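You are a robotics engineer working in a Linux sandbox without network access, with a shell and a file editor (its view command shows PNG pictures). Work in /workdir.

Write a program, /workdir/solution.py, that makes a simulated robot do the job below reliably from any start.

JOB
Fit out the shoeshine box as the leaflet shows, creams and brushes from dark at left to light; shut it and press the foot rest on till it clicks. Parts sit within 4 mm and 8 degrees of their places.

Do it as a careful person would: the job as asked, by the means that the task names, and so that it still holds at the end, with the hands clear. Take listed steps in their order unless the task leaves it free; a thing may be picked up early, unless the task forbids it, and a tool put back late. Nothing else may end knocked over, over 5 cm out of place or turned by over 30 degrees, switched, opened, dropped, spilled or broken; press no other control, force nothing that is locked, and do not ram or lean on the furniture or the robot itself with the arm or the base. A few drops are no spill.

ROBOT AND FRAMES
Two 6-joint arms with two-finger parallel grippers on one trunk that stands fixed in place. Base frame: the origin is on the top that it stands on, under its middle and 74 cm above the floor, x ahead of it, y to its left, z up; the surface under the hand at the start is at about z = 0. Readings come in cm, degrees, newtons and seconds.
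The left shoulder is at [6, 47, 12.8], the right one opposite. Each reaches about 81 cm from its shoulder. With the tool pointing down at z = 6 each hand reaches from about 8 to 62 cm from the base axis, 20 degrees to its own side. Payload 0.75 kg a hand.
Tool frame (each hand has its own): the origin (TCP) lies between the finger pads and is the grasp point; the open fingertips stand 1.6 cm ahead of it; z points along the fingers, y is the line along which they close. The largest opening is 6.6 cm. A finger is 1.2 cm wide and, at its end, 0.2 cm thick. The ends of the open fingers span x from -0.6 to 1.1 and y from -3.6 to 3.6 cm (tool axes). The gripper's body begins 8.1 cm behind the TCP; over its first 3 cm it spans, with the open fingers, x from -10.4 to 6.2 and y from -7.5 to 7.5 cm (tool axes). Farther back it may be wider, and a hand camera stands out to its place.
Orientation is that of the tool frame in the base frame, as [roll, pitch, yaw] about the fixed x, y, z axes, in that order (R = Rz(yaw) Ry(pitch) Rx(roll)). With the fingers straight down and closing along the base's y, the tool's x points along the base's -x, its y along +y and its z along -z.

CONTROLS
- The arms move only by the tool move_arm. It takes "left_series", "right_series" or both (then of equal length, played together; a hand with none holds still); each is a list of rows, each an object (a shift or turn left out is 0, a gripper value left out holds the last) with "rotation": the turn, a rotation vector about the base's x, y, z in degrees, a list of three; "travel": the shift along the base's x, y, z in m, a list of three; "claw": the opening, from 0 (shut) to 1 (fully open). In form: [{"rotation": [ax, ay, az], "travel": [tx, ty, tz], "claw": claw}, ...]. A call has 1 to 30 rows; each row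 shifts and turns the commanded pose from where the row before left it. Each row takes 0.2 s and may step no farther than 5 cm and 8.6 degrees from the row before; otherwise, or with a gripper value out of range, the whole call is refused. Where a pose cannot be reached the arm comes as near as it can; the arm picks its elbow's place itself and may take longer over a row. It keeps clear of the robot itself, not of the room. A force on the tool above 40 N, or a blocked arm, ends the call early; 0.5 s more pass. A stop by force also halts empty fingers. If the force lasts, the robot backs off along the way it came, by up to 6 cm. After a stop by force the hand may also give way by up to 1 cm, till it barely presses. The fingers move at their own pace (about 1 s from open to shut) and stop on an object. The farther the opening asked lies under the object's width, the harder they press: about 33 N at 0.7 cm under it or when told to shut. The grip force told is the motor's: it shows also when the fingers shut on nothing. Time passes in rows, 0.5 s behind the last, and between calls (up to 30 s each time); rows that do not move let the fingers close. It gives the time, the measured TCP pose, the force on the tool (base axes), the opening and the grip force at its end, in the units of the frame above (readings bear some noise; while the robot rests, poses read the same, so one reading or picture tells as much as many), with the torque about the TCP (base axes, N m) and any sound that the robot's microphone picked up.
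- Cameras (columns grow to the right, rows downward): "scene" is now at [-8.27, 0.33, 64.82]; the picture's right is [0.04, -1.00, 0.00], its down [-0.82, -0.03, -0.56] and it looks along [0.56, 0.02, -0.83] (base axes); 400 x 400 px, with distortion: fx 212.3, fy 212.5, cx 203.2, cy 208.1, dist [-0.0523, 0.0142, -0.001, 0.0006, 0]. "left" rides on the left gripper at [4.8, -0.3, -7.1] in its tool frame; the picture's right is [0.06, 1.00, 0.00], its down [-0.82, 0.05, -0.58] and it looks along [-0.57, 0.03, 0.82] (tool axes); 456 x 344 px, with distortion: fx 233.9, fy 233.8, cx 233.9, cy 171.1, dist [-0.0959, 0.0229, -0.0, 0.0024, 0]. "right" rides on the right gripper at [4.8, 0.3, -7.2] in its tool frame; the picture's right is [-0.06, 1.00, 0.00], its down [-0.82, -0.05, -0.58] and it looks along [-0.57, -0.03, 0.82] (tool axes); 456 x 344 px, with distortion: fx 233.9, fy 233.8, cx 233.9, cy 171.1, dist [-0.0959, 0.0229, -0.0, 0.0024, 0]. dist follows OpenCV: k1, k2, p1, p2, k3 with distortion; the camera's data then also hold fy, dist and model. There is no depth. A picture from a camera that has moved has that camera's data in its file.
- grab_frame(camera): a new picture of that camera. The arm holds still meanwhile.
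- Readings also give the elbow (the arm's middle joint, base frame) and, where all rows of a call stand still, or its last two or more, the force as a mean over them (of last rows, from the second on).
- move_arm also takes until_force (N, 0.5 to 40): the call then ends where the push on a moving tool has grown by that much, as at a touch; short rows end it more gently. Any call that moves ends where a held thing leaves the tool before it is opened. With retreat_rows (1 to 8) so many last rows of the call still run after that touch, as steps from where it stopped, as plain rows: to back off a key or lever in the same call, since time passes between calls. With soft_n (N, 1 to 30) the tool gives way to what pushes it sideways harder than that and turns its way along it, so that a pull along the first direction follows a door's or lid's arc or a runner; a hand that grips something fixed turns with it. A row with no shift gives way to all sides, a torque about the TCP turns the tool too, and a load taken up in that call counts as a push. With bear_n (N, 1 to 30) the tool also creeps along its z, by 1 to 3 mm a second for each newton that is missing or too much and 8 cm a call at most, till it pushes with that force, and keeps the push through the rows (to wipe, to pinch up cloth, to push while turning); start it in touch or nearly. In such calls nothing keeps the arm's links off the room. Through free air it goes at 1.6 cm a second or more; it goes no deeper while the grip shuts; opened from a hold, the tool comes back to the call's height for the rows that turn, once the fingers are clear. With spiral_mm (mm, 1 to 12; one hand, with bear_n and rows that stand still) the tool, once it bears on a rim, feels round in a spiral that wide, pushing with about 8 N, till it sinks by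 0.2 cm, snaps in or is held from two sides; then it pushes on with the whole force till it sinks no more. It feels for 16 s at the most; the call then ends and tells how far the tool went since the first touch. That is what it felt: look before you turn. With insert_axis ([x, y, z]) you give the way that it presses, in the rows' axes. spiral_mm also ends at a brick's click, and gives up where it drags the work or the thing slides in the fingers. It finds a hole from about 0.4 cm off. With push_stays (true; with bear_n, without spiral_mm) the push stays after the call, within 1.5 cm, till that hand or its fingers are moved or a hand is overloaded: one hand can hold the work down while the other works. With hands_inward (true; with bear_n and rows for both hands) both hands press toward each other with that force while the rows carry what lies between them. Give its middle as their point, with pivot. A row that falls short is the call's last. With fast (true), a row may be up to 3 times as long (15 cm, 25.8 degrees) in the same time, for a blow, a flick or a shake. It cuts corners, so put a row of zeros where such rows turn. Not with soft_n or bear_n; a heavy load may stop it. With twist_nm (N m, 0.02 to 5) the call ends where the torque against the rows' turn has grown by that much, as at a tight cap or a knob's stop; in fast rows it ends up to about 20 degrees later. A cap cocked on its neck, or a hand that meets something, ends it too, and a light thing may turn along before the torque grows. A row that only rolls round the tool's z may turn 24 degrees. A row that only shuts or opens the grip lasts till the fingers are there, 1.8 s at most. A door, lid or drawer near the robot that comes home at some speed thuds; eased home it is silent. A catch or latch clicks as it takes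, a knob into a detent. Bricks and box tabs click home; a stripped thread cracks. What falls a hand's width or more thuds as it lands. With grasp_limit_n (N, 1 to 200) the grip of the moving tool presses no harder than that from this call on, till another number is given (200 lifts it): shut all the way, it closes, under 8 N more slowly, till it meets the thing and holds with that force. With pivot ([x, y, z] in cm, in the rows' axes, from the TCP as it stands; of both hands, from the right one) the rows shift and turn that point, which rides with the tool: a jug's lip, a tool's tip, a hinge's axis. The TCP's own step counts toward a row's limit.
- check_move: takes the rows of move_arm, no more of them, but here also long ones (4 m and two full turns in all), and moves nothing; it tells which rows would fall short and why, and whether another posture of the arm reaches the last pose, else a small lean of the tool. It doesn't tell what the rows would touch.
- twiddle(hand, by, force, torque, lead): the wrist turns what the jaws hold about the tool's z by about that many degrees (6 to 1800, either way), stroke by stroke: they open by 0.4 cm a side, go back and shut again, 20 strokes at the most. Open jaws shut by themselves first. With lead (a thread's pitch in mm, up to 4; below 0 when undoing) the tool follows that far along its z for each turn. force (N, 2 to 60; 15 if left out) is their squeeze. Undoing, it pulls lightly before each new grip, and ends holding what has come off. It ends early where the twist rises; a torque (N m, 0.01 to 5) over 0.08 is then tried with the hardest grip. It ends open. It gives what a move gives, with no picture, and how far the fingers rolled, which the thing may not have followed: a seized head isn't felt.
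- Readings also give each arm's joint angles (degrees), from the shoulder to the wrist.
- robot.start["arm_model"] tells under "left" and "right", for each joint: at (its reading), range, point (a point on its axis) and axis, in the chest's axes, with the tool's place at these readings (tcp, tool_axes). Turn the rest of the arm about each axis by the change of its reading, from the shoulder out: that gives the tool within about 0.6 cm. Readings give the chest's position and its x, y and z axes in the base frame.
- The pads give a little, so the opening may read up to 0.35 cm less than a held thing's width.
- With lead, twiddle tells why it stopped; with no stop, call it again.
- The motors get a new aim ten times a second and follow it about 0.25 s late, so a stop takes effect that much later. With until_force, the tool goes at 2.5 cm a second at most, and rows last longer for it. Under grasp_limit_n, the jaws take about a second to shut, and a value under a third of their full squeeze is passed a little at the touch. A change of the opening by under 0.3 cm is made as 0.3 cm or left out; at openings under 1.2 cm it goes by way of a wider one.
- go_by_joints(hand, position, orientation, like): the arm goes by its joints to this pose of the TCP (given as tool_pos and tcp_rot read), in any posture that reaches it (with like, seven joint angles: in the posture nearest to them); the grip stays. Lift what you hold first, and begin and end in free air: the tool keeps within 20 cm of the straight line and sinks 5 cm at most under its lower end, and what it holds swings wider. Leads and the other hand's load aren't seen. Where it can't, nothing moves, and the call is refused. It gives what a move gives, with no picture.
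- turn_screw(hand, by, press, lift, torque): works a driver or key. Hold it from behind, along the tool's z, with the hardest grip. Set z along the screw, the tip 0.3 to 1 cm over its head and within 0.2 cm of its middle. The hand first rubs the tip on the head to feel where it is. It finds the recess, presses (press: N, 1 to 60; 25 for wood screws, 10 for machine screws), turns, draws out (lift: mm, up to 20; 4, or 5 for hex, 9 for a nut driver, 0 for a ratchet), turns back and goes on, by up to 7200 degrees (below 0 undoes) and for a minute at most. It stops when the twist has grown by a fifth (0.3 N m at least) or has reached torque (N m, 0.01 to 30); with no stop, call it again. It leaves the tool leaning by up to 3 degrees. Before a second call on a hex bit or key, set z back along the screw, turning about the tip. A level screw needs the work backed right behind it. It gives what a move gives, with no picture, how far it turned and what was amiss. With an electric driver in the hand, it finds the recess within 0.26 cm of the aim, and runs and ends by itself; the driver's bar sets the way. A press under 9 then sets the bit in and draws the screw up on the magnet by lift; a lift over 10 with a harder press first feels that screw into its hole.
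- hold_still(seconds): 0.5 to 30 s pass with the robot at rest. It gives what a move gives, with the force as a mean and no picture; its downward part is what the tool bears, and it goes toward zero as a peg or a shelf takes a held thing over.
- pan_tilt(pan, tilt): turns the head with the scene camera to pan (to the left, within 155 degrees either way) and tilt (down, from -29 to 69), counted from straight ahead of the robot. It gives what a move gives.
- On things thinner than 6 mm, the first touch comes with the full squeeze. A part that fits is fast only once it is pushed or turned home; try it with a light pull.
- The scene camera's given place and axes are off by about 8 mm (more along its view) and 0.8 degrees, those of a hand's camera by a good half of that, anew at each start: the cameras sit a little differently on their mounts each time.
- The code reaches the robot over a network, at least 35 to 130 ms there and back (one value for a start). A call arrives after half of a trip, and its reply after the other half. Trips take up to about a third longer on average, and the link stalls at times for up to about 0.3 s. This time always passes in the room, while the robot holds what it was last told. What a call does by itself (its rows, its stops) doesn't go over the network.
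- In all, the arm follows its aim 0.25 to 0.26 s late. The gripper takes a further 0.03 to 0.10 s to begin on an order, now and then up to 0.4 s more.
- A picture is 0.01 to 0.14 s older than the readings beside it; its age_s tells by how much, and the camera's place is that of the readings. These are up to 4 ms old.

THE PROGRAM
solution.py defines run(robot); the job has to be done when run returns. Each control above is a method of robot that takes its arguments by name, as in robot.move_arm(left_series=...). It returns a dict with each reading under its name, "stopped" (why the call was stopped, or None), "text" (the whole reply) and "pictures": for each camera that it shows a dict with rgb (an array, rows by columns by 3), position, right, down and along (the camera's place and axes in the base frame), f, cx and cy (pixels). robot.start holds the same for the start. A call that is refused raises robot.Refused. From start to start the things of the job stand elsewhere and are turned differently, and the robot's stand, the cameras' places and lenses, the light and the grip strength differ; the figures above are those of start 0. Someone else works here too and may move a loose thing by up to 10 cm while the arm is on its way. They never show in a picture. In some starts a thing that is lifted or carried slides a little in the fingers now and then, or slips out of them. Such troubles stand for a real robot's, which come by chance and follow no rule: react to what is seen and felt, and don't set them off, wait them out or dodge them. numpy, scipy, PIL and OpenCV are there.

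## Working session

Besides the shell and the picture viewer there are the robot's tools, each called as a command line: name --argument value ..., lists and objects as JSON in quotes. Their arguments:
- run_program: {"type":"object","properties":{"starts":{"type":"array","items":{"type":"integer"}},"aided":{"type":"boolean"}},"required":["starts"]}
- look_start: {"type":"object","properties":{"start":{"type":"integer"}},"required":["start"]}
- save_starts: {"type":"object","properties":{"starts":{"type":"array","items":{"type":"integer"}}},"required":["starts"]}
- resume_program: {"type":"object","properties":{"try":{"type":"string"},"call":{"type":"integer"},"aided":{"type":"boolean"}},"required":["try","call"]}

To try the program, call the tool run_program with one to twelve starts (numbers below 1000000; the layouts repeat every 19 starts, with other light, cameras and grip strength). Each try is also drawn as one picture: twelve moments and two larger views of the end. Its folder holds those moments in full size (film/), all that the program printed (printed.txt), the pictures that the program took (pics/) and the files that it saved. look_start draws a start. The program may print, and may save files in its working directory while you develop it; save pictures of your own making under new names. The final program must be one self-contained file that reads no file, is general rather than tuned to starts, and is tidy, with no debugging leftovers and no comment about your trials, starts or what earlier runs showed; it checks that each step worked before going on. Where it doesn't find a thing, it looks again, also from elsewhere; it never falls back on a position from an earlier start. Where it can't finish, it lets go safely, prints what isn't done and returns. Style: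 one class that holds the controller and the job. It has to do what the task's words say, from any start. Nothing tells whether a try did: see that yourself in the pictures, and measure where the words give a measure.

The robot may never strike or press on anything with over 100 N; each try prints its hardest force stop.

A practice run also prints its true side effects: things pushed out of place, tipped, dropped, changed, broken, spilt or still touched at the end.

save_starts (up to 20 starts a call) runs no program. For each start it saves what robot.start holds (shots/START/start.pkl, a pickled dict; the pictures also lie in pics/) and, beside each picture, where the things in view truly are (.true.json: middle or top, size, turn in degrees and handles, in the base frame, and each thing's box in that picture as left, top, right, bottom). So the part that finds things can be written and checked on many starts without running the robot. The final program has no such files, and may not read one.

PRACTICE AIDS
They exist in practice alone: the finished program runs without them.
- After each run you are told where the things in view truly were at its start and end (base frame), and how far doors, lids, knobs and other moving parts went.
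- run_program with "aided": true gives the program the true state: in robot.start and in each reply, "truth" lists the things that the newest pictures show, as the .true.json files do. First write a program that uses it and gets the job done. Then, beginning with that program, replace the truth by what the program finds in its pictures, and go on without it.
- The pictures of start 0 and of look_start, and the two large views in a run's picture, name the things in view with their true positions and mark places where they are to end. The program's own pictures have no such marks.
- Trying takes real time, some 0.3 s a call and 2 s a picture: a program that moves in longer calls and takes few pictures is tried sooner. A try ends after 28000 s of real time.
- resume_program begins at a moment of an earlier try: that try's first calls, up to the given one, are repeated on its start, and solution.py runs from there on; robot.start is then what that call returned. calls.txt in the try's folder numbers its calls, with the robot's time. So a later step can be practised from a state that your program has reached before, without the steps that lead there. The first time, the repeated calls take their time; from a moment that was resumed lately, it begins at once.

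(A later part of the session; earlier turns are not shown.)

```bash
        return arm.errors[:6] + arm.errors[6] * sag(arm, q)

    def refresh(self, arm):
        """Where the arm truly is, and how that depends on its errors."""
        arm.angles = arm.reading + self.offsets(arm, arm.reading)
        arm.upper_pose, arm.fore_pose, arm.pose = links(arm, arm.angles)
        moved = links(arm, arm.angles + 0.001 * np.eye(6))[2] @ inv(arm.pose)
        rates = np.array([twist(T) for T in moved]).T / 0.001
        arm.slopes = np.c_[rates, rates @ sag(arm, arm.reading)]

    def note(self, arm, tool):
        """Take in a new reading of the tool's pose; the offsets drift as the joints move."""
        reading = solve(arm, tool)
        drift = 0.12 ** 2 * min(norm(reading - arm.reading) / 60, 1) * np.array([0.3, 0.5, 0.5, 1, 1, 1, 0.1])
        self.covariance[arm.index, arm.index] += np.diag(drift)
        arm.reading = reading
        self.refresh(arm)

    def is_arm(self, node):
        return any(node is arm for arm in self.arms)

    def place_of(self, node):
        if node is None:
            return at()
        return node.pose if self.is_arm(node) else self.place_of(node.parent) @ node.local

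    def slopes(self, node):
        """How a frame moves, in the base frame, with the filter's errors."""
        if node is None:
            return np.zeros((6, len(self.covariance)))
        H = self.slopes(None if self.is_arm(node) else node.parent)
        H[:, node.index] = node.slopes if self.is_arm(node) else adjoint(self.place_of(node))
        return H

    def relative_slopes(self, node, other):
        return adjoint(inv(self.place_of(node))) @ (self.slopes(node) - self.slopes(other))

    def reset(self, thing, parent, local, covariance):
        thing.parent, thing.local = parent, local
        self.covariance[thing.index] = self.covariance[:, thing.index] = 0
        self.covariance[thing.index, thing.index] = covariance

    def loosen(self, thing, covariance):
        self.covariance[thing.index, thing.index] += covariance

    def update(self, H, root, u, information):
        """Learn from a fit of the motion root @ u, whose slopes are H."""
        gain = self.covariance @ H.T @ np.linalg.inv(root).T
        self.covariance -= gain @ (np.eye(6) - np.linalg.inv(np.eye(6) + information)) @ gain.T
        change = gain @ u
        for node in self.nodes:
            node.local = node.local @ motion(change[node.index])
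        for arm in self.arms:
            arm.errors = arm.errors + change[arm.index]
            self.refresh(arm)

    # ---------------------------------------------------------------- seeing

    def bodies(self, *without):
        return [(t.body, self.place_of(t)) for t in self.things if all(t is not w for w in without)]

    def arm_bodies(self, arm, grown=0.0):
        return [(fingers_shape(round(arm.width, 1), grown), arm.pose), (link_shape(PALM, 3 * grown), arm.pose),
                (link_shape(FOREARM, 6 * grown), arm.fore_pose),
                (link_shape(UPPER_ARM, 6 * grown), arm.upper_pose)]

    def scenery(self, eye, *without):
        """All that a camera may see, in its own frame."""
        items, W = self.bodies(*without), inv(self.place_of(eye))
        for arm in self.arms:
            items += self.arm_bodies(arm, 0.06)[:1] if arm.eye is eye else self.arm_bodies(arm, 0.25)
        return [(body, W @ T) for body, T in items]

    def stray(self, thing):
        """The covariance of what may have happened to a thing unnoticed."""
        if self.is_arm(thing.parent):
            return in_hand(thing, (0.6, 0.05, 0.6, 2, 9, 2))
        doubt = (0.4, 0.4, 1.2, 4, 4, 4) if thing.parent else (0.9, 0.9, 0.02, 0.1, 0.1, 3)
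        return lying(thing.body, self.place_of(thing), doubt)

    def measure(self, cam, eye, thing):
        """Fit a thing to a picture and learn from a good fit; its quality is None if little shows."""
        others, H = self.scenery(eye, thing), self.relative_slopes(thing, eye)
        T = inv(self.place_of(eye)) @ self.place_of(thing)
        blur = 0.012 + 0.0012 * norm(apply(T, thing.body.centre)[0])
        noise = spread([blur] * 3 + [np.degrees(blur / norm(thing.body.half))] * 3, at(*thing.body.centre))
        covariance = H @ self.covariance @ H.T + noise
        fit = align(cam, thing.body, T, covariance, others)
        if fit and fit.amount > 10 and (fit.quality < 0.42 or fit.u @ fit.u > 22):
            wider = align(cam, thing.body, T, covariance + self.stray(thing), others)
            if wider and wider.quality > max(0.48, (fit.quality + 0.14) * (fit.u @ fit.u < 22)):
                self.loosen(thing, self.stray(thing))
                fit = wider
        good = fit and fit.quality > 0.33 and fit.u @ fit.u < 25
        if good:
            self.update(H, fit.root, fit.u, fit.information)
        thing.quality = (fit.quality if good else 0.0) if fit and fit.amount > 8 else None

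    def look(self, eye, last=None):
        """Take a picture and measure all things in it, the surest first."""
        cam = camera(self.robot.grab_frame(camera=eye.name)["pictures"][eye.name])
        if eye is self.head:
            eye.local, eye.given = cam.given @ inv(eye.given) @ eye.local, cam.given
        else:
            self.note(eye.parent, cam.given @ inv(eye.parent.mount))
        for thing in sorted(self.things[1:], key=lambda t: (t is last, t.kind != "box", -norm(t.body.half))):
            self.measure(cam, eye, thing)
        for thing in self.things[2:]:
            if thing.quality == 0 and thing.parent is None and thing.kind in WANTED:
                self.question(cam, eye, thing)
        return cam

    def question(self, cam, eye, thing):
        """A loose thing does not fit the picture: see whether it stands elsewhere or is gone."""
        view, T, others = self.place_of(eye), self.place_of(thing), self.scenery(eye, thing)
        balance(cam, self.scenery(eye))
        here = evidence(cam, thing.body, inv(view) @ T, others)
        if here.pixels < 60 or here.share < 0.2:
            return

        def ground(points, margin):
            return np.where(norm(points[:, :2] - T[:2, 3]) < 14 + margin, 0, -np.inf)

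        rests = shifted(T, -T[:3, 3] * (1, 1, 0))[None]
        fit = find(cam, view, surprises(cam, others), thing.body, rests, ground, others)
        if convincing(fit, thing.kind):
            if norm((fit.rest - T)[:3, 3]) > 1.5:
                self.moved, thing.sure, thing.votes = thing.kind, False, 0.0
            if not thing.sure:
                self.adopt(eye, thing, fit)
        elif here.gain < -0.3:
            self.moved, thing.sure = thing.kind, False

    def adopt(self, eye, thing, fit):
        """Put a thing where a search has found it."""
        tilt = 0.08 if fit.rest[2, 2] > 0.999 else 2
        self.reset(thing, None, fit.rest, lying(thing.body, fit.rest, (4, 4, tilt / 4, tilt, tilt, 15)))
        H, slack = self.relative_slopes(thing, eye), 0.1 + 0.015 * norm(thing.body.half)
        root = np.linalg.cholesky(H @ self.covariance @ H.T + spread([slack] * 3 + [1.5] * 3, at(*thing.body.centre)))
        error = twist(inv(fit.rest) @ self.place_of(eye) @ fit.pose)
        self.update(H, root, np.linalg.solve(root, error), 1e3 * np.eye(6))

    def ground(self, kinds):
        """A function for the height of the topmost of these things under points."""
        floors = [(t.body.solids[0], self.place_of(t)) for t in self.things if t.kind in kinds]

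        def heights(points, margin):
            levels = np.full(len(points), -np.inf)
            for floor, T in floors:
                over = (np.abs(apply(inv(T), points) - floor.centre)[:, :2] < floor.half[:2] + margin).all(1)
                levels[over] = np.maximum(levels[over], T[2, 3] + floor.centre[2] + floor.half[2])
            return levels
        return heights

    def sought(self, kind):
        """The body, the attitudes and the ground with which a missing thing is searched for."""
        if kind in ("board", "leaflet") or kind == "box" and self.surveyed:
            return SHAPES[kind], at()[None], self.ground(["table"] + ["board"] * (kind == "box"))
        if self.surveyed:
            return SHAPES[kind], rests_of(kind), self.ground(("table", "board", "box", "lid"))
        body = shape(SHAPES[kind].solids + STANDS[kind].solids) if kind in STANDS else SHAPES[kind]
        return body, at()[None], self.ground(["board"])

    def spot(self, cam, eye, kinds):
        """Search a picture for missing things; the best explanations are taken first."""
        while kinds := [kind for kind in kinds if kind in self.missing()]:
            view, others = self.place_of(eye), self.scenery(eye)
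            balance(cam, others)
            surprise, wants = surprises(cam, others), {kind: self.sought(kind) for kind in kinds}
            fits = {kind: find(cam, view, surprise, *wants[kind], others) for kind in kinds}
            kinds = sorted((k for k in kinds if convincing(fits[k], k)), key=lambda k: -fits[k].score)
            for kind in kinds:
                body, fit = wants[kind][0], fits[kind]
                if kind == kinds[0] or evidence(cam, body, fit.pose, self.scenery(eye)).gain > 0.7 * fit.seen.gain:
                    self.adopt(eye, self.add_thing(kind, body, fit.rest, np.zeros((6, 6))), fit)

    def confirm(self, cam, eye, thing):
        """Judge a thing by a further picture, also the other way round."""
        view, others, T = self.place_of(eye), self.scenery(eye, thing), self.place_of(thing)
        fit = judge(cam, view, thing.body, T, others)
        two_ways = thing.kind in ("box", "long divider", "foot rest") or T[2, 2] < 0.9
        turned = two_ways and judge(cam, view, thing.body, slid(thing.body, T, 180 * Z), others)
        if fit and turned:
            thing.votes += fit.score - turned.score
            if thing.votes < 0:
                thing.votes, fit = -thing.votes, turned
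                self.adopt(eye, thing, fit)
        thing.sure = convincing(fit, thing.kind) and (not two_ways or thing.votes > 0.1 * fit.score)

    def check_mount(self, arm, cam):
        """The open fingers show where the camera sits on the hand."""
        H = -adjoint(inv(arm.pose)) @ (self.slopes(arm.eye) - self.slopes(arm))
        fit = align(cam, fingers_shape(round(arm.width, 2), sections=2), inv(arm.eye.local),
                    H @ self.covariance @ H.T + spread([0.02] * 3 + [0.1] * 3), [])
        if fit and fit.quality > 0.3:
            self.update(H, fit.root, fit.u, fit.information)

    def go_and_see(self, target, last=None):
        """Bring a free hand's camera high over a point and take a picture."""
        obstacles = self.bodies() + [(OVER_BOARD, self.place_of(self.thing("board")))]
        best = (np.inf, None, None)
        for arm in (arm for arm in self.arms if not arm.held):
            tools = viewpoints(arm.eye.local, target, (23, 28), (10, 25, 40)).reshape(-1, 4, 4)
            costs = (reach_cost(arm, [tools], WIDEST, obstacles, (1.5, 4)) + self.random.uniform(0, 0.6, len(tools))
                     + 0.003 * norm(solve(arm, tools) - PARKED))
            best = min(best, (costs.min(), arm, tools[costs.argmin()]), key=lambda option: option[0])
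        if best[1] is None:
            return self.look(self.head, last), self.head
        _, arm, tool = best
        self.park(arm.other)
        self.set_opening(arm, WIDEST)
        self.travel(arm, solve(arm, tool))
        return self.look(arm.eye, last), arm.eye

    def overview(self):
        """Find the large things with the head's camera, turning the head if need be."""
        large = ("board", "leaflet", "box", "lid")
        for pan, tilt in 2 * GAZES:
            if not set(large[:2]) & set(self.missing()):
                return
            self.robot.pan_tilt(pan=pan, tilt=tilt)
            cam = self.look(self.head)
            for kind in large:
                if kind == "board" or "board" not in self.missing():
                    self.spot(cam, self.head, [kind])
            for thing in self.things[:0:-1]:
                self.measure(cam, self.head, thing)
                thing.sure |= thing.kind in large[:2]
        raise RuntimeError("the board or the leaflet is not to be seen")

    def search_points(self):
        """Where to look for missing things: near the last sight first, then all over the board."""
        board = self.place_of(self.thing("board"))[:3, 3]
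        points = [board + (x, y, 2) for x, y in ((0, 27), (0, -24), (3, 0), (9, 22), (9, -8), (-8, 25), (-8, -5))]
        if self.last_seen is not None:
            near = self.last_seen * (1, 1, 0) + np.array([(0, 0, 2), (0, 10, 2), (0, -10, 2), (9, 0, 2), (-9, 0, 2)])
            points = [*near, *points, *(board + (x, y, 0) for x in (-20, 10) for y in (-42, -15, 15, 45))]
        return points

    def take_stock(self):
        """Look around until all things are found, and each is borne out by a second picture."""
        self.overview()
        points = self.search_points()
        for count in range(2 * len(points) + 12):
            unsure = [thing for thing in self.things if not thing.sure]
            if not unsure and not self.missing():
                self.moved = None
                return
            doubted = unsure[0] if unsure and (count >= 3 or self.surveyed or not self.missing()) else None
            target = apply(self.place_of(doubted), doubted.body.centre)[0] if doubted else points[0]
            points = points if doubted else points[1:] + points[:1]
            cam, eye = self.go_and_see(target)
            if eye.parent and not self.surveyed:
                self.check_mount(eye.parent, cam)
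            self.spot(cam, eye, list(WANTED))
            for thing in unsure:
                self.confirm(cam, eye, thing)
            if doubted and not doubted.sure:
                doubted.misses += 1
                if doubted.misses > (2 if doubted.quality else 0):
                    self.forget(doubted)
                    self.spot(cam, eye, list(WANTED))
                    points = self.search_points() if self.surveyed else points
        raise RuntimeError("not found: " + ", ".join(self.missing() + [t.kind for t in self.things if not t.sure]))

    def survey(self):
        """Find everything for the first time; from then on a stand is a thing of its own."""
        for arm in self.arms:
            self.check_mount(arm, arm.lens)
        self.take_stock()
        for thing in [thing for thing in self.things if thing.kind in STANDS]:
            thing.body = SHAPES[thing.kind]
            self.add_thing("stand", STANDS[thing.kind], thing.local, spread((0.15, 0.15, 0.02, 0.1, 0.1, 0.5)))
        self.surveyed = True

    def check_scene(self):
        if self.moved:
            raise RuntimeError(f"the {self.moved} has been moved")
E
cat > src/g_move.py <<'E'

    # ---------------------------------------------------------------- moving

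    def take_in(self, arm, reply):
        """Note a move's readings; a move that ended early leaves the commanded pose unknown."""
        for each in self.arms:
            self.note(each, tool_reading(reply, each.name))
            each.width = reply[each.name + "_gripper_width"]
        self.clicked |= "snap" in reply["text"] or "click" in reply["text"]
        cut_short = reply["stopped"] or "out of reach" in reply["text"]
        if cut_short:
            arm.command = arm.reading + arm.lead * ("the measured one" not in reply["text"])
            arm.side, arm.adrift = np.zeros(6), True
        for each in self.arms:
            if each.held and each.width < 0.4 * each.grip_width:
                thing, each.held = each.held, None
                self.forget(thing)
                raise RuntimeError(f"the {thing.kind} has slipped out of the fingers")
        return cut_short

    def anchor(self, arm):
        """Make the commanded pose known by giving it outright."""
        arm.command = np.clip(arm.reading + arm.lead, LOWEST, HIGHEST)
        tool = links(arm, arm.command)[2]
        reply = self.robot.go_by_joints(
            hand=arm.name, position=tool[:3, 3].tolist(), like=np.insert(arm.command, 2, 0).tolist(),
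            orientation=Rotation.from_matrix(tool[:3, :3]).as_euler("xyz", degrees=True).tolist())
        arm.adrift = False
        self.take_in(arm, reply)

    def send(self, arm, commands):
        """Play commanded joint angles as rows of shifts and turns."""
        rows, before = [], links(arm, arm.command)[2]
        for T in links(arm, np.clip(commands, LOWEST - 5, HIGHEST + 3))[2]:
            travel, rotation = T[:3, 3] - before[:3, 3], twist(T @ inv(before))[3:]
            count = int(max(norm(travel) / 4.8, norm(rotation) / 8.4)) + 1
            rows += [{"travel": (travel / count / 100).tolist(), "rotation": (rotation / count).tolist()}] * count
            before = T
        arm.command = solve(arm, before)
        for first in range(0, len(rows), 30):
            reply = self.robot.move_arm(**{arm.name + "_series": rows[first:first + 30]})
            if self.take_in(arm, reply):
                raise RuntimeError(f"the {arm.name} arm was stopped: {reply['stopped'] or 'out of reach'}")

    def set_opening(self, arm, width):
        if width == 0 or abs(width - arm.width) > 0.2:
            self.take_in(arm, self.robot.move_arm(**{arm.name + "_series": [{"claw": min(width / WIDEST, 1.0)}]}))

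    def drive(self, arm, path, pace):
        """Follow true joint angles, leading each joint by its friction and its sag."""
        tools = links(arm, path)[2]
        turns = Rotation.from_matrix(tools[1:, :3, :3] @ np.swapaxes(tools[:-1, :3, :3], 1, 2)).magnitude()
        efforts = np.maximum(norm(np.diff(tools[:, :3, 3], axis=0)), np.degrees(turns) / 1.8) / pace
        time = np.linspace(0, 1, int(efforts.sum()) + 3)[1:]
        path = resample(path, efforts, time - 0.05 * np.sin(2 * np.pi * time))
        path = path - self.offsets(arm, path)
        commands, still, far = [], arm.reading, norm(path[-1] - arm.reading) > 5
        for q in path:
            moves = np.abs(q - still) > 0.1
            arm.side, still = np.where(moves, np.sign(q - still), arm.side), np.where(moves, q, still)
            commands.append(q + arm.lead + arm.side * PLAY)
        self.send(arm, commands + commands[-1:] * int(far))
        arm.lead = np.clip(arm.lead + (1 if far else 0.7) * (path[-1] - arm.reading), -6, 6)

    def straight_path(self, arm, target):
        """The joint angles on the tool's straight way to a pose, or None."""
        rotation, travel = twist(target @ inv(arm.pose))[3:], target[:3, 3] - arm.pose[:3, 3]
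        shares = np.linspace(0, 1, 12)[:, None]
        turns = Rotation.from_rotvec(shares * rotation, degrees=True).as_matrix()
        path = solve(arm, pose(turns @ arm.pose[:3, :3], arm.pose[:3, 3] + shares * travel))
        inside = (path > np.minimum(LOWEST - 5, path[0] - 1)) & (path < np.maximum(HIGHEST + 3, path[0] + 1))
        return path if inside.all() and np.abs(np.diff(path, axis=0)).max() < 20 else None

    def glide(self, arm, target, pace=1.0):
        path = self.straight_path(arm, target)
        if path is None:
            raise RuntimeError(f"the {arm.name} arm cannot move straight there")
        self.drive(arm, path, pace)

    def nudge(self, arm, step):
        """Shift the commanded pose a little; a reversal of the waist needs an extra push."""
        across = turn(2, arm.angles[0])[:, 1]
        if abs(step @ across) > 0.04:
            step = step + 0.2 * across * (np.sign(step @ across) - arm.side[0])
        shares = np.linspace(0, 1, int(norm(step) / 0.55) + 2)[1:, None]
        commands = solve(arm, shifted(links(arm, arm.command)[2], shares * step))
        arm.side = np.clip(arm.side + (commands[-1] - arm.command) / PLAY, -1, 1)
        self.send(arm, commands)

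    def wiggle(self, arm, target):
        """Move the held part a little toward a tool pose in a fading circle, which frees the joints."""
        foot, aim = (apply(T, arm.held.local[:3, 3])[0] for T in (arm.pose, target))
        goal = shifted(at(yaw=twist(target @ inv(arm.pose))[5]) @ shifted(arm.pose, -foot), aim)
        goal[:2, 3] = 0.7 * goal[:2, 3] + 0.3 * arm.pose[:2, 3]
        step = solve(arm, goal) - arm.angles - arm.side * PLAY
        rates = (solve(arm, shifted(arm.pose, 0.1 * np.array([X, Y]))) - arm.angles).T @ (10, 10j)
        time = np.arange(1, 17)[:, None] / 16
        swing = (0.15 * (1 - time) * rates + (1.6 - 0.6 * time) * PLAY * rates / np.abs(rates)) * (time < 1)
        self.send(arm, arm.command + step * np.minimum(2.5 * time, 1) + (swing * np.exp(6.4j * np.pi * time)).real)
        arm.side = np.zeros(6)

    def load(self, arm):
        """The balls of the fingers and of what they hold, in the tool frame."""
        balls = finger_balls(arm.width)[::2]
        if arm.held:
            points = outline(arm.held.body)
            balls = np.r_[balls, np.c_[apply(arm.held.local, points[:, :3]), points[:, 3]]]
        return balls

    def solids(self, *without):
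        """The things, and the room beside the board that is left alone."""
        return self.bodies(*without) + [(BESIDE_BOARD, self.place_of(t)) for t in self.things if t.kind == "board"]

    def obstacles(self, arm, *without):
        """What an arm has to keep clear of when it travels."""
        return self.solids(arm.held, *without) + self.arm_bodies(arm.other)

    def travel(self, arm, goal):
        """Go to true joint angles, lifting the arm on the way as far as it needs."""
        if arm.adrift:
            self.anchor(arm)
        lifts = np.outer((0, 5, 11, 19, 32), np.eye(6)[1])
        routes = np.array([(arm.angles, arm.angles - a, goal - b, goal) for a in lifts for b in lifts])
        route = best_route(arm, routes, self.load(arm), self.obstacles(arm))
        if route is None:
            raise RuntimeError(f"no free way for the {arm.name} arm")
        lengths = norm(np.diff(route, axis=0) * LEVERS)
        self.drive(arm, resample(route, lengths, np.linspace(0, 1, 120)), 3.0)

    def park(self, arm):
        goal = PARKED + np.clip(arm.angles, -60, 60) * (0, 0, 0, 0.5, 0, 1)
        if norm((goal - arm.angles)[:3]) > 8:
            self.travel(arm, goal)

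    def raise_arms(self):
        for arm in self.arms:
            for goal in (np.r_[arm.angles[0], PARKED[1:3], arm.angles[3:]], PARKED):
                self.drive(arm, np.linspace(arm.angles, goal, 20), 3.0)
            self.anchor(arm)

    def draw_back(self, arm):
        """Get a hand out of close quarters by the straight ways that leave it most room."""
        for _ in range(3):
            obstacles, load, best = self.obstacles(arm), self.load(arm), (0.0, None)
            balls = np.r_[load, PALM_BALLS]
            now = clearance(obstacles, arm.pose, balls, 4)
            for way in unit(np.array([Z, -arm.pose[:3, 2], Z - arm.pose[:3, 2], Z - X, Z + Y, Z - Y])):
                path = self.straight_path(arm, shifted(arm.pose, 5 * way))
                if now < 2.5 and path is not None:
                    upper, fore, tool = links(arm, path)
                    room = np.minimum(clearance(obstacles, tool, balls, 4), arm_clearance(obstacles, upper, fore) + 1)
                    gain = room[-1] - room[0] + 0.3 * way[2] - 5 * max(min(room[0], 0.5) - room.min() - 0.1, 0)
                    best = max(best, (gain, path), key=lambda option: option[0])
            if best[1] is None:
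                return
            self.drive(arm, best[1], 1.0)

    def opening_for(self, tool, width, obstacles):
        """The widest useful opening around a part that leaves the fingers some room."""
        spares = np.array([2.0, 1.5, 1.1, 0.8, 0.5])
        openings = np.clip(width + spares, 1.25, WIDEST)
        room = clearance(obstacles[2:], tool, finger_balls(openings), 2)
        return openings[np.argmax(np.minimum(spares / 2, room) + 0.01 * spares)]
E
cat > src/h_skill.py <<'E'

    # -------------------------------------------------------------- planning

    def seat_of(self, step):
        _, support, place = STEPS[step]
        return self.place_of(self.thing(support)) @ place

    def rise_for(self, step):
        """How high over its seat a part is clear of the box."""
        kind, _, place = STEPS[step]
        return 9.6 - place[2, 3] if place[2, 3] < 1 else HANDLING[kind].gate + 2.2

    def lift_for(self, thing):
        """How far a part is lifted straight up: out of its stand, or out of the box."""
        box, T = self.thing("box"), self.place_of(thing)
        inside = (np.abs(apply(inv(self.place_of(box)) @ T, thing.body.centre)[0]) < box.body.half)[:2].all()
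        return max(3.2, 10.5 - apply(T, thing.body.corners)[:, 2].min()) if inside else 3.2

    def whim(self, shape_of):
        """Random extra costs, so that a step that went wrong is tried in another way."""
        return self.random.uniform(0, 0.4 * self.setbacks, np.shape(shape_of))

    def placing(self, arm, thing, step, grips, widths):
        return placing_cost(arm, thing.kind, self.seat_of(step), self.rise_for(step), grips, widths,
                            self.solids(thing))

    def way_costs(self, thing, step, starts):
        """For each arm and grasp: the cost of starting with it and getting the part to its seat."""
        table, copies = grasps(thing.kind), len(HANDLING[thing.kind].turns)
        latest = [self.placing(arm, thing, step, table.poses, table.widths)[0] + table.costs for arm in self.arms]
        totals = starts + np.tile(latest, copies)
        for passes in range(1, 4):
            if totals.min() < starts.min() + passes * HANDOVER_COST + 0.5:
                break
            latest = [relay_cost(thing.kind, costs) for costs in latest[::-1]]
            totals = np.minimum(totals, starts + np.tile(latest, copies))
        return totals + self.whim(totals)

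    def plan_pick(self, thing, step):
        """The arm and the grasp with which a part gets to its seat most easily."""
        table, T = all_grasps(thing.kind), self.place_of(thing)
        costs, tools = zip(*(picking_cost(arm, T @ table.poses, table.widths, self.solids(thing), self.lift_for(thing))
                             for arm in self.arms))
        totals = self.way_costs(thing, step, np.array(costs))
        side, k = np.unravel_index(totals.argmin(), totals.shape)
        return SimpleNamespace(cost=totals.min(), thing=thing, arm=self.arms[side], grip=table.poses[k],
                               width=table.widths[k], tool=inv(T) @ tools[side][k])

    def plan_handover(self, thing, step):
        """Where the other hand takes over the held part, and with which grasp."""
        table, giver, grip = all_grasps(thing.kind), thing.parent, inv(thing.local)
        sharing = sharing_cost(grip, giver.width, table.poses, table.widths)
        costs = self.way_costs(thing, step, np.array([sharing + (np.inf if arm is giver else 0)
                                                      for arm in self.arms])).min(0)
        places = apply(self.place_of(self.thing("box")), np.array(spots((-6, 1), (-8, 0, 8), (17, 22))))
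        best = SimpleNamespace(cost=np.inf)
        for k in varied(table.poses, costs, 20):
            if costs[k] + 0.7 < best.cost:
                extra, part = meeting(giver, grip, giver.other, table.poses[k], places, self.solids(thing))
                if costs[k] + extra < best.cost:
                    best = SimpleNamespace(cost=costs[k] + extra, part=part, thing=thing, arm=giver.other,
                                           grip=table.poses[k], tool=table.poses[k], width=table.widths[k])
        return best

    # ---------------------------------------------------------------- skills

    def take_hold(self, plan):
        """Bring the fingers around a part, shut them, and make sure that they hold it."""
        arm, thing = plan.arm, plan.thing

        def aim(back):
            return backed(self.place_of(thing) @ plan.tool, back)

        self.set_opening(arm, self.opening_for(aim(0), plan.width, self.obstacles(arm, thing)))
        self.travel(arm, solve(arm, aim(STANDOFF)))
        if not self.is_arm(thing.parent):
            self.look(self.head)
        for back in (STANDOFF / 2, 0):
            self.loosen(thing, lying(thing.body, self.place_of(thing), (0.1, 0.1, 0.03, 0.3, 0.3, 0.8)))
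            self.look(arm.eye, thing)
            self.check_scene()
            self.glide(arm, aim(back))
        flat = np.ptp(apply(self.place_of(thing), thing.body.corners)[:, 2]) < 1 and thing.parent is None
        for _ in range(3):
            error = (apply(aim(0), PINCH) - apply(arm.pose, PINCH))[0]
            if norm(error) > 0.15:
                self.nudge(arm, 0.8 * error)
        if flat:
            self.nudge(arm, -0.6 * Z)
        held = inv(arm.pose) @ self.place_of(thing)
        self.set_opening(arm, 0)
        if not max(plan.width - 0.5, 0.12) < arm.width < plan.width + 0.4:
            self.set_opening(arm, min(plan.width + 1, WIDEST))
            thing.sure = thing.parent is not None
            raise RuntimeError(f"the fingers missed the {thing.kind}")
        return held

    def attach(self, plan, held):
        """The pads have centred the part and turned it square to them."""
        arm, thing = plan.arm, plan.thing
        pinch, closing = apply(held @ plan.grip, PINCH)[0], (held @ plan.grip)[:3, 1]
        square = motion(np.r_[0, 0, 0, np.degrees(np.cross(closing, Y))])
        thing.local = shifted(square @ shifted(held, -pinch), pinch * (1, 0, 1))
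        self.reset(thing, arm, thing.local, in_hand(thing, (0.12, 0.05, 0.12, 1.5, 2, 1.2)))
        arm.held, arm.grip_width = thing, arm.width

    def pick_up(self, step):
        """Take the handiest of the loose parts that a step can use."""
        kind = STEPS[step][0]
        plans = [self.plan_pick(t, step) for t in self.things if t.kind == kind and t.step is None]
        plan = min(plans, key=lambda each: each.cost)
        if np.isinf(plan.cost):
            plan.thing.sure = plan.thing.parent is not None
            raise RuntimeError(f"no way to get the {kind} to its place")
        lift = self.lift_for(plan.thing)
        self.park(plan.arm.other)
        self.attach(plan, self.take_hold(plan))
        self.glide(plan.arm, shifted(plan.arm.pose, lift * Z))
        self.look(plan.arm.eye, plan.thing)
        return plan.thing

    def carry(self, arm, target):
        """Bring the held part to a pose; it may slide in the fingers on the way."""
        self.travel(arm, solve(arm, target @ inv(arm.held.local)))
        self.loosen(arm.held, in_hand(arm.held, (0.2, 0.02, 0.2, 0.7, 2.5, 0.7)))

    def hand_over(self, thing, step):
        giver, plan = thing.parent, self.plan_handover(thing, step)
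        if np.isinf(plan.cost):
            self.set_down(giver)
            raise RuntimeError(f"no way to hand over the {thing.kind}")
        self.park(plan.arm)
        self.carry(giver, plan.part)
        self.look(giver.eye, thing)
        self.attach(plan, self.take_hold(plan))
        giver.held = None
        self.set_opening(giver, max(giver.width + 1.3, 1.5))
        self.glide(giver, backed(giver.pose, STANDOFF))
        self.look(giver.eye, thing)
        self.park(giver)

    def set_down(self, arm):
        """Put the held part on a free patch of the board."""
        thing, count, board = arm.held, 4000, self.place_of(self.thing("board"))
        places = apply(board, self.random.uniform((-11, -37, 0.2), (11, 37, 1.5), (count, 3))) + BOARD_TOP * Z
        parts = pose(turn(2, self.random.uniform(0, 360, count))) @ self.random.choice(rests_of(thing.kind), count)
        parts = shifted(parts, places)
        tools, obstacles = parts @ inv(thing.local), self.solids(thing)
        costs = (strain(clearance(obstacles[2:], parts, outline(thing.body, 40), 4), 0.7, 4)
                 + reach_cost(arm, [tools, shifted(tools, 6 * Z)], arm.width + 1, obstacles, (0.1, 0.8))
                 + 3 * places[:, 2] - parts[:, 2, 2])
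        if np.isinf(costs.min()):
            raise RuntimeError(f"no room to set down the {thing.kind}")
        self.park(arm.other)
        self.carry(arm, shifted(parts[costs.argmin()], 6 * Z))
        self.glide(arm, tools[costs.argmin()])
        arm.held = None
        self.forget(thing)
        self.set_opening(arm, min(arm.width + 1.3, WIDEST))
        self.glide(arm, shifted(arm.pose, 6 * Z))

    def watch_from(self, arm, thing, seat, heights):
        """Put the free hand where its camera tells most about a part on its way down."""
        parts = [seat @ at(z=height) for height in heights]
        hands = [(body, T @ inv(thing.local)) for T in parts
                 for body in (fingers_shape(round(arm.other.width + 1, 1)), link_shape(PALM))]
        obstacles = self.obstacles(arm) + hands + [(thing.body, T) for T in parts]
        tools = viewpoints(arm.eye.local, apply(parts[0], thing.body.centre * 0.5)[0],
                           norm(thing.body.half) * 0.6 + np.array([13, 17, 22]), (25, 40, 55, 68))
        cost = reach_cost(arm, [tools.reshape(-1, 4, 4)], WIDEST, obstacles, (2.5, 4.5)).reshape(tools.shape[:2])
        cost += 0.002 * norm(solve(arm, tools) - arm.angles) + self.whim(cost)
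        tools, cost = tools[np.arange(len(cost)), cost.argmin(1)], cost.min(1)
        scene, best = self.bodies(thing) + hands[:2], (np.inf, None)
        slopes = np.vstack([adjoint(at(*-corner))[:3] for corner in foot_corners(thing.body)])
        known = np.linalg.inv(in_hand(thing, (0.3, 0.1, 0.3, 1.5, 3, 1.5)))
        for k in varied(tools, cost, 30, 5):
            W = inv(tools[k] @ arm.eye.local)
            others = [(body, W @ T) for body, T in scene] + [(fingers_shape(WIDEST), inv(arm.eye.local))]
            edges = trace(arm.lens, thing.body, W @ parts[0], others)
            doubt = np.linalg.inv(known + (edges.jacobian.T * np.minimum(edges.length * 0.02, 0.2)) @ edges.jacobian)
            best = min(best, (cost[k] + 15 * np.sqrt(np.trace(slopes @ doubt @ slopes.T) / 4), k))
        if best[1] is not None:
            self.set_opening(arm, WIDEST)
            self.travel(arm, solve(arm, tools[best[1]]))

    def look_with_both(self, arm, thing):
        self.look(arm.other.eye, thing)
        self.look(arm.eye, thing)

    def jostle(self, thing):
        """A held part has touched its seat: it may have turned in the fingers and shoved the box."""
        self.loosen(thing, in_hand(thing, (0.05, 0.02, 0.05, 0.5, 2, 0.5)))
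        self.loosen(self.thing("box"), spread((0.15, 0.15, 0, 0, 0, 0.6)))

    def heights(self, thing, step):
        """How high over its seat the corners of a part's foot are."""
        return apply(inv(self.seat_of(step)) @ self.place_of(thing), foot_corners(thing.body))[:, 2]

    def aim(self, thing, step, release, height):
        """The tool pose that holds a part at a height over its seat."""
        return self.seat_of(step) @ shifted(release, (height - release[2, 3]) * Z) @ inv(thing.local)

    def release_for(self, thing, step):
        """The pose, on its seat, in which the hand can let go of a part as it holds it, or None."""
        arm = thing.parent
        cost, release = self.placing(arm, thing, step, inv(thing.local)[None], np.array([arm.width + 0.1]))
        return release[0] if np.isfinite(cost[0]) else None

    def deliver(self, thing, step):
        """Get a held part onto its seat, by way of the other hand if need be."""
        for _ in range(7):
            release = self.release_for(thing, step)
            if release is None:
                self.hand_over(thing, step)
            elif self.line_up(thing, step, release):
                (self.work_in if HANDLING[thing.kind].gate else self.lower)(thing, step, release)
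                return self.let_go(thing, step, release)
        self.set_down(thing.parent)
        raise RuntimeError(f"no good hold on the {thing.kind}")

    def line_up(self, thing, step, release):
        """Bring a part over its seat under both cameras; False if it has slid too far in the fingers."""
        arm, rules, rise, drop = thing.parent, HANDLING[thing.kind], self.rise_for(step), release[2, 3]
        entry = min((release @ at(yaw=side * rules.askew) for side in (-1, 1)),
                    key=lambda T: posture_cost(solve(arm, self.aim(thing, step, T, rise))))
        planned = thing.local
        self.park(arm.other)
        self.carry(arm, self.aim(thing, step, entry, rise) @ thing.local)
        self.watch_from(arm.other, thing, self.seat_of(step) @ shifted(release, -drop * Z),
                        (max(rules.gate, drop) + 1, drop, rise))
        self.look_with_both(arm, thing)
        self.check_scene()
        if norm(twist(thing.local @ inv(planned)) / (0.5, 0.5, 0.5, 4, 4, 4)) > 1:
            cost = reach_cost(arm, [self.aim(thing, step, release, height)[None] for height in (drop, rise)],
                              arm.width + 0.3, self.solids(thing), (-0.05, 0.6))
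            if np.isinf(cost[0]):
                return False
        if rules.askew or norm(twist(inv(arm.pose) @ self.aim(thing, step, entry, rise)) / (1, 1, 1, 5, 5, 5)) > 1:
            self.glide(arm, self.aim(thing, step, entry, rise - 0.5))
        if rules.askew:
            self.glide(arm, self.aim(thing, step, entry, rules.gate + 1.3))
        return True

    def lower(self, thing, step, release):
        """Lower a part that has room around its seat."""
        arm, drop = thing.parent, release[2, 3]
        for height in (4, 1.3):
            self.glide(arm, self.aim(thing, step, release, drop + height))
            self.look_with_both(arm, thing)
        for _ in range(4):
            error = (self.aim(thing, step, release, drop) - arm.pose)[:3, 3]
            if error[2] < -0.2:
                self.nudge(arm, error * (0.7, 0.7, 0.9))

    def work_in(self, thing, step, release):
        """Get a part into its groove or hole; further tries aim a little to the side."""
        for attempt in range(4):
            aside = turn(2, self.random.uniform(0, 360)) @ X * 0.06 * attempt
            if self.feel_in(thing, step, shifted(release, aside)):
                return
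        self.glide(thing.parent, self.aim(thing, step, release, self.rise_for(step)))
        raise RuntimeError(f"the {thing.kind} does not go in")

    def feel_in(self, thing, step, release):
        """Wiggle a part down under a light push; tells whether it went in."""
        arm, gate, drop = thing.parent, HANDLING[thing.kind].gate, release[2, 3]
        self.glide(arm, self.aim(thing, step, release, gate + 1.7))
        self.look_with_both(arm, thing)
        self.glide(arm, self.aim(thing, step, release, gate + 1.1))
        self.nudge(arm, (self.aim(thing, step, release, gate + 0.6) - arm.pose)[:3, 3] * 0.7)
        push, stalls, inside = 0.0, 0, False
        while stalls < (2 if inside else 5) and not (inside and self.heights(thing, step).mean() < drop + 0.35):
            before = self.heights(thing, step).mean()
            depth = min(PUSH, max(before - drop, 0) + (0.2 if inside else 0.8))
            self.wiggle(arm, self.aim(thing, step, release, before - depth + push))
            progress = before - self.heights(thing, step).mean()
            push, stalls = max(depth - progress, 0), stalls + (progress < 0.3)
            if self.heights(thing, step).max() < gate + 0.35 and not inside:
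                self.jostle(thing)
                self.look_with_both(arm, thing)
                inside = self.heights(thing, step).max() < max(gate - 0.65, 0.25)
        if push > 0.3:
            self.nudge(arm, push * Z)
        self.jostle(thing)
        return inside

    def let_go(self, thing, step, release):
        """Open the fingers and lift them clear; the part is expected to sink onto its seat."""
        arm, (_, support, place) = thing.parent, STEPS[step]
        clear = self.aim(thing, step, release, self.rise_for(step))
        local = inv(self.seat_of(step)) @ self.place_of(thing)
        if HANDLING[thing.kind].gate:
            local = shifted(release, -release[:3, 3])
        seated = place @ at(*local[:2, 3], 0, np.degrees(np.arctan2(local[1, 0], local[0, 0])))
        opening = self.opening_for(arm.pose, arm.width + 0.1, self.solids(thing))
        arm.held, thing.step = None, step
        self.reset(thing, self.thing(support), seated, spread((0.15, 0.15, 0.4, 1.5, 1.5, 1.5)))
        self.set_opening(arm, opening)
        self.glide(arm, shifted(arm.pose, (clear - arm.pose)[2, 3] * Z))
        self.look(arm.eye, thing)
        self.look(arm.other.eye, thing)

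    def press(self, thing, spot, depth):
        """Push straight down on a spot of a thing with shut fingertips, till it clicks or by some depth."""
        leans = turn(2, np.arange(0, 360, 20))[:, None] @ turn(1, 180 - np.arange(0, 50, 7))
        leans = (leans.reshape(-1, 1, 3, 3) @ turn(2, np.arange(0, 360, 30))).reshape(-1, 3, 3)
        tools = pose(leans, apply(self.place_of(thing), spot)[0]) @ at(*-TIP)
        costs = np.array([reach_cost(arm, [shifted(tools, h * Z) for h in (0.8, 4)], 1, self.solids(thing), (0.1, 1))
                          + posture_cost(solve(arm, shifted(tools, -depth * Z))) for arm in self.arms])
        costs += 0.05 * angle_between(leans[:, :, 2], -Z) + self.whim(costs)
        if np.isinf(costs.min()):
            raise RuntimeError(f"no way to press on the {thing.kind}")
        side, k = np.unravel_index(costs.argmin(), costs.shape)
        arm, tool = self.arms[side], inv(self.place_of(thing)) @ tools[k]
        self.draw_back(arm)
        self.park(arm.other)
        self.set_opening(arm, 2)
        self.travel(arm, solve(arm, shifted(self.place_of(thing) @ tool, 4 * Z)))
        self.look(arm.eye, thing)
        self.set_opening(arm, 0)
        for height in (1.5, 0.5):
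            self.glide(arm, shifted(self.place_of(thing) @ tool, height * Z))
        self.clicked, pushed = False, -0.5
        while pushed < depth and not self.clicked:
            self.nudge(arm, -0.5 * Z)
            pushed += 0.5
        self.nudge(arm, (pushed + 4) * Z)
        self.loosen(thing, spread((0.05, 0.05, 0.4, 1.5, 1.5, 0.5)))
        self.loosen(self.thing("box"), spread((0.15, 0.15, 0, 0, 0, 0.6)))

    # --------------------------------------------------------------- the job

    def misplacement(self, thing):
        """How far a part is off its seat, as a share of what is allowed."""
        rules = HANDLING[thing.kind]
        T = inv(self.seat_of(thing.step)) @ self.place_of(thing)
        T = T @ rules.turns[np.argmax((T @ rules.turns)[:, 0, 0])]
        error = (apply(T, thing.body.centre)[0] - thing.body.centre) * (1, 1, 0.8)
        return max(norm(error) / (0.45 if rules.gate else 0.3), norm(twist(T)[3:] * (1, 1, len(rules.turns) < 3)) / 7)

    def sits_well(self, thing):
        """Whether a part is seen on its seat; if not at once, it is looked at from elsewhere."""
        sights = 0
        for attempt in range(3):
            sights += bool(thing.quality)
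            if thing.quality and self.misplacement(thing) < 1:
                return True
            if attempt < 2:
                self.loosen(thing, spread((0.1, 0.1, 0.2, 1, 1, 1)))
                self.go_and_see(self.seat_of(thing.step)[:3, 3] + thing.body.centre, thing)
        if not sights:
            self.forget(thing)
            raise RuntimeError(f"the {thing.kind} is not on its seat")
        return self.misplacement(thing) < 1

    def see_home(self, thing):
        """Check a part that has been let go; press it down if it sticks, or if it has to click."""
        well = self.sits_well(thing)
        heights = self.heights(thing, thing.step)
        if thing.kind == "foot rest" and heights.max() < 0.9:
            self.press(thing, np.array([0, 0, 2.1]), 5.5)
            if not self.clicked:
                raise RuntimeError("the foot rest has not clicked")
            well = True
        elif not well and heights.mean() > 0.3 and heights.max() < HANDLING[thing.kind].gate - 0.1:
            end = foot_corners(thing.body)[heights.argmax()] * (0, 0.5 * ("divider" in thing.kind), 0)
            self.press(thing, end + 2 * thing.body.centre * Z, heights.max() + 1.5)
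            thing.quality = None
            well = self.sits_well(thing)
        if not well:
            thing.step = None
            raise RuntimeError(f"the {thing.kind} does not sit right")

    def do_step(self, step):
        thing = next((t for t in self.things if t.step == step), None)
        if thing is None:
            held = [arm.held for arm in self.arms if arm.held]
            thing = held[0] if held else self.pick_up(step)
            self.deliver(thing, step)
        self.see_home(thing)
        self.done.add(step)

    def recover(self):
        """Get the hands clear and find out where things are."""
        for arm in sorted(self.arms, key=lambda each: each.held is not None):
            self.draw_back(arm)
        for arm in sorted(self.arms, key=lambda each: each.held is not None):
            self.park(arm)
        if not self.surveyed:
            return self.survey()
        for thing in self.things[1:]:
            self.loosen(thing, 0.1 * self.stray(thing))
        self.look(self.head)
        self.take_stock()

    def work(self):
        self.raise_arms()
        in_order = False
        while len(self.done) < len(STEPS):
            try:
                if not in_order or self.moved:
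                    self.recover()
                in_order = False
                self.do_step(min(set(range(len(STEPS))) - self.done))
                in_order, self.setbacks = True, 0
            except (RuntimeError, self.robot.Refused) as trouble:
                print("Setback:", trouble)
                in_order, self.setbacks = False, self.setbacks + 1
                if self.setbacks > SETBACKS:
                    return

    def run(self):
        try:
            self.work()
            for arm in self.arms:
                if arm.held:
                    self.set_down(arm)
            for arm in self.arms:
                self.draw_back(arm)
            for arm in self.arms:
                self.park(arm)
        except (RuntimeError, self.robot.Refused) as trouble:
            print("Stopped:", trouble)
        left = [kind for step, (kind, _, _) in enumerate(STEPS) if step not in self.done]
        print("Not in place: " + ", ".join(left) if left else "The shoeshine box is fitted out.")


def run(robot):
    ShoeshineJob(robot).run()
E
cat > src/z_dev.py <<'E'


# DEV HOOKS
import pickle, time, traceback, os, builtins
np.set_printoptions(precision=2, suppress=True, linewidth=200)
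J=ShoeshineJob
LOG=[]; MOVES=[]
OUT=open('dev.txt','w',buffering=1)
def P(*a): builtins.print(*a,file=OUT)
def print(*a):
    P('##',*a); builtins.print(*a)
    if 'Setback' in a[0] or 'Stopped' in a[0]: P('   at',' < '.join(f.name for f in traceback.extract_tb(a[1].__traceback__)[::-1] if f.name not in('new','f')))
class Spy:
    def __init__(s,r): s.r=r; s.start=r.start; s.Refused=r.Refused; s.n=0; s.last={}; s.pic=None; s.clock=0
    def __getattr__(s,k):
        def f(**kw):
            s.n+=1; r=getattr(s.r,k)(**kw); s.clock=r.get('clock',s.clock)
            if k=='grab_frame': s.pic=r
            else:
                s.last=r
                extra=[l for l in r['text'].split('\n') if not l.startswith(('clock','left_','right_','chest','head')) and 'joints allow' not in l and 'stops so far' not in l]
                if r['stopped'] or extra: P('  !!',s.n,k,r['stopped'],' | '.join(extra)[:300],[r[h+'_wrist_force'] for h in HANDS])
            return r
        return f
def wrap(name,after=None,before=None):
    old=getattr(J,name)
    def new(self,*a,**k):
        if before: before(self,*a,**k)
        r=old(self,*a,**k)
        if after: after(self,r,*a,**k)
        return r
    setattr(J,name,new)
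def bname(t): return next((k for k,v in {**SHAPES,**{'+'+k:v for k,v in STANDS.items()}}.items() if v is t.body),'*'+t.kind)
def unname(n): return STANDS[n[1:]] if n[0]=='+' else shape(SHAPES[n[1:]].solids+STANDS[n[1:]].solids) if n[0]=='*' else SHAPES[n]
def rel(s,t):
    T=s.place_of(t)
    try: S=s.seat_of(s.now)
    except RuntimeError: return twist(T)
    return twist(inv(S)@T) if norm(S[:3,3]-T[:3,3])<12 else twist(T)
def after_look(self,cam,eye,last=None):
    r=self.robot.pic
    LOG.append(dict(n=self.robot.n,eye=eye.name,C=self.place_of(eye),pic={k:v for k,v in r['pictures'][eye.name].items() if k!='rgb'},truth=r.get('truth'),last=last and last.kind,step=self.now,
        things=[(t.kind,bname(t),self.place_of(t),t.quality) for t in self.things],
        arms=[(a.angles,a.width,a.pose,a.fore_pose,a.upper_pose,a.errors,a.reading) for a in self.arms]))
    b=[t.quality for t in self.things if t.kind=='box']; d=lambda q: q if q is None else '%.2f'%q
    P('  look',self.robot.n,eye.name,'box',b and d(b[0]),'|',last and 'q '+str(d(last.quality)),last and rel(self,last),'bad:',[t.kind for t in self.things[1:] if t.quality==0 and t.kind not in('stand','leaflet')])
def desc(T): return 'p%s z%s cam%s'%(T[:3,3].round(1),T[:3,2].round(2),T[:3,0].round(1))
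def save(self):
    r=self.robot; self.robot=None; N=[t for t in self.nodes if hasattr(t,'body')]; B=[t.body for t in N]; names=[bname(t) for t in N]
    L=[a.lens.image for a in self.arms]
    for a in self.arms: a.lens.image=None
    for t,n in zip(N,names): t.body=n
    pickle.dump(self.__dict__,open('ckpt%d.pkl'%r.n,'wb'))
    for t,b in zip(N,B): t.body=b
    for a,l in zip(self.arms,L): a.lens.image=l
    self.robot=r
def before_step(self,step):
    self.now=step; P('STEP',step,STEPS[step][0],'call',self.robot.n,'clock',self.robot.clock,'cpu',round(time.process_time())); save(self)
    if step>LAST: raise KeyboardInterrupt
J.now=0
wrap('look',after_look); wrap('do_step',before=before_step)
wrap('recover',before=lambda s: (P('RECOVER',s.robot.n),s.surveyed and save(s)))
wrap('adopt',lambda s,r,e,t,f: P(' adopt',s.robot.n,e.name,t.kind,twist(s.place_of(t)).round(1),'q%.2f g%.1f sh%.2f sc%.0f'%(f.quality,f.seen.gain,f.seen.share,f.score)))
wrap('forget',before=lambda s,t: P(' forget',s.robot.n,t.kind,twist(s.place_of(t)).round(1)))
wrap('survey',lambda s,r: [P(' found',t.kind,twist(s.place_of(t))[[0,1,5]].round(1),'votes %.0f'%t.votes) for t in s.things if t.kind in WANTED])
wrap('take_hold',before=lambda s,r: P(' plan',r.arm.name,'%.2f'%r.cost,desc(s.place_of(r.thing)@r.tool),solve(r.arm,s.place_of(r.thing)@r.tool).round()))
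wrap('attach',lambda s,r,p,h: P(' holds',s.robot.n,p.arm.name,'width',p.arm.width,'miss',twist(h@p.grip)))
wrap('line_up',before=lambda s,th,st,rel: P(' put',th.parent.name,twist(rel),desc(s.seat_of(st)@rel@inv(th.local)),solve(th.parent,s.seat_of(st)@rel@inv(th.local)).round()))
wrap('plan_handover',lambda s,r,th,st: P(' way %.2f'%r.cost,*((desc(inv(th.local)),'->',desc(r.grip),'at',twist(r.part).round()) if r.cost<1e9 else ())))
def after_move(tag):
    def f(s,r,arm,*a,**k):
        if arm.held and norm(s.seat_of(s.now)[:3,3]-s.place_of(arm.held)[:3,3])<12:
            P('   ',tag,s.robot.n,rel(s,arm.held),'F',s.robot.last[arm.name+'_wrist_force'],arm.width)
        elif tag=='nudge' and arm.width<.1: P('    press',s.robot.n,arm.pose[:3,3],'F',s.robot.last[arm.name+'_wrist_force'])
    return f
wrap('feel_in',lambda s,r,*a: P('  felt',r,'h %.2f'%s.heights(*a[:2]).max(),'box',twist(s.place_of(s.thing('box')))[[0,1,5]]))
wrap('sits_well',lambda s,r,t: P('  sits',r,'%.2f'%s.misplacement(t),rel(s,t)))
for _t in('wiggle','nudge','glide'): wrap(_t,after_move(_t))
wrap('drive',lambda s,r,a,path,pace: MOVES.append((s.robot.n,a.name,a.command.copy(),a.reading.copy(),a.side.copy(),a.held and a.held.kind,pace,a.lead.copy(),path[-1]-a.angles)))
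wrap('anchor',lambda s,r,a: P(' anchor',s.robot.n,a.name,a.command-a.reading,a.lead))
def run(robot):
    job=J(Spy(robot))
    try:
        if CKPT:
            r=job.robot; job.__dict__=pickle.load(open(CKPT,'rb')); job.robot=r; r.n=int(CKPT.split('ckpt')[-1][:-4]); J.raise_arms=lambda s: None
            for t in job.nodes:
                if hasattr(t,'body'): t.body=unname(t.body)
            if not RECOVER:
                old=J.recover; J.recover=lambda s: setattr(J,'recover',old)
        if SKIP: wrap('survey',lambda s,r: s.done.update(SKIP))
        job.run()
    except KeyboardInterrupt: pass
    except Exception: traceback.print_exc(file=OUT); builtins.print(traceback.format_exc()[-300:])
    P('END',job.robot.n,job.robot.clock,round(time.process_time()))
    pickle.dump(LOG,open('log.pkl','wb')); pickle.dump(MOVES,open('moves.pkl','wb')); OUT.close()
E
sed -i 's/CKPT=None;LAST=13;SKIP=();\$2/CKPT=None;RECOVER=False;LAST=13;SKIP=();$2/' build.sh; ./build.sh dev; cat build.sh
```

```text
2073 solution.py
#!/bin/bash
# build.sh [dev 'CKPT=None;LAST=13;SKIP=()']
cd /workdir; cat src/[a-y]_*.py > solution.py
if [ "$1" = dev ]; then echo "CKPT=None;RECOVER=False;LAST=13;SKIP=();$2" >> solution.py; cat src/z_dev.py >> solution.py; fi
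python3 -m py_compile solution.py && wc -l solution.py
```

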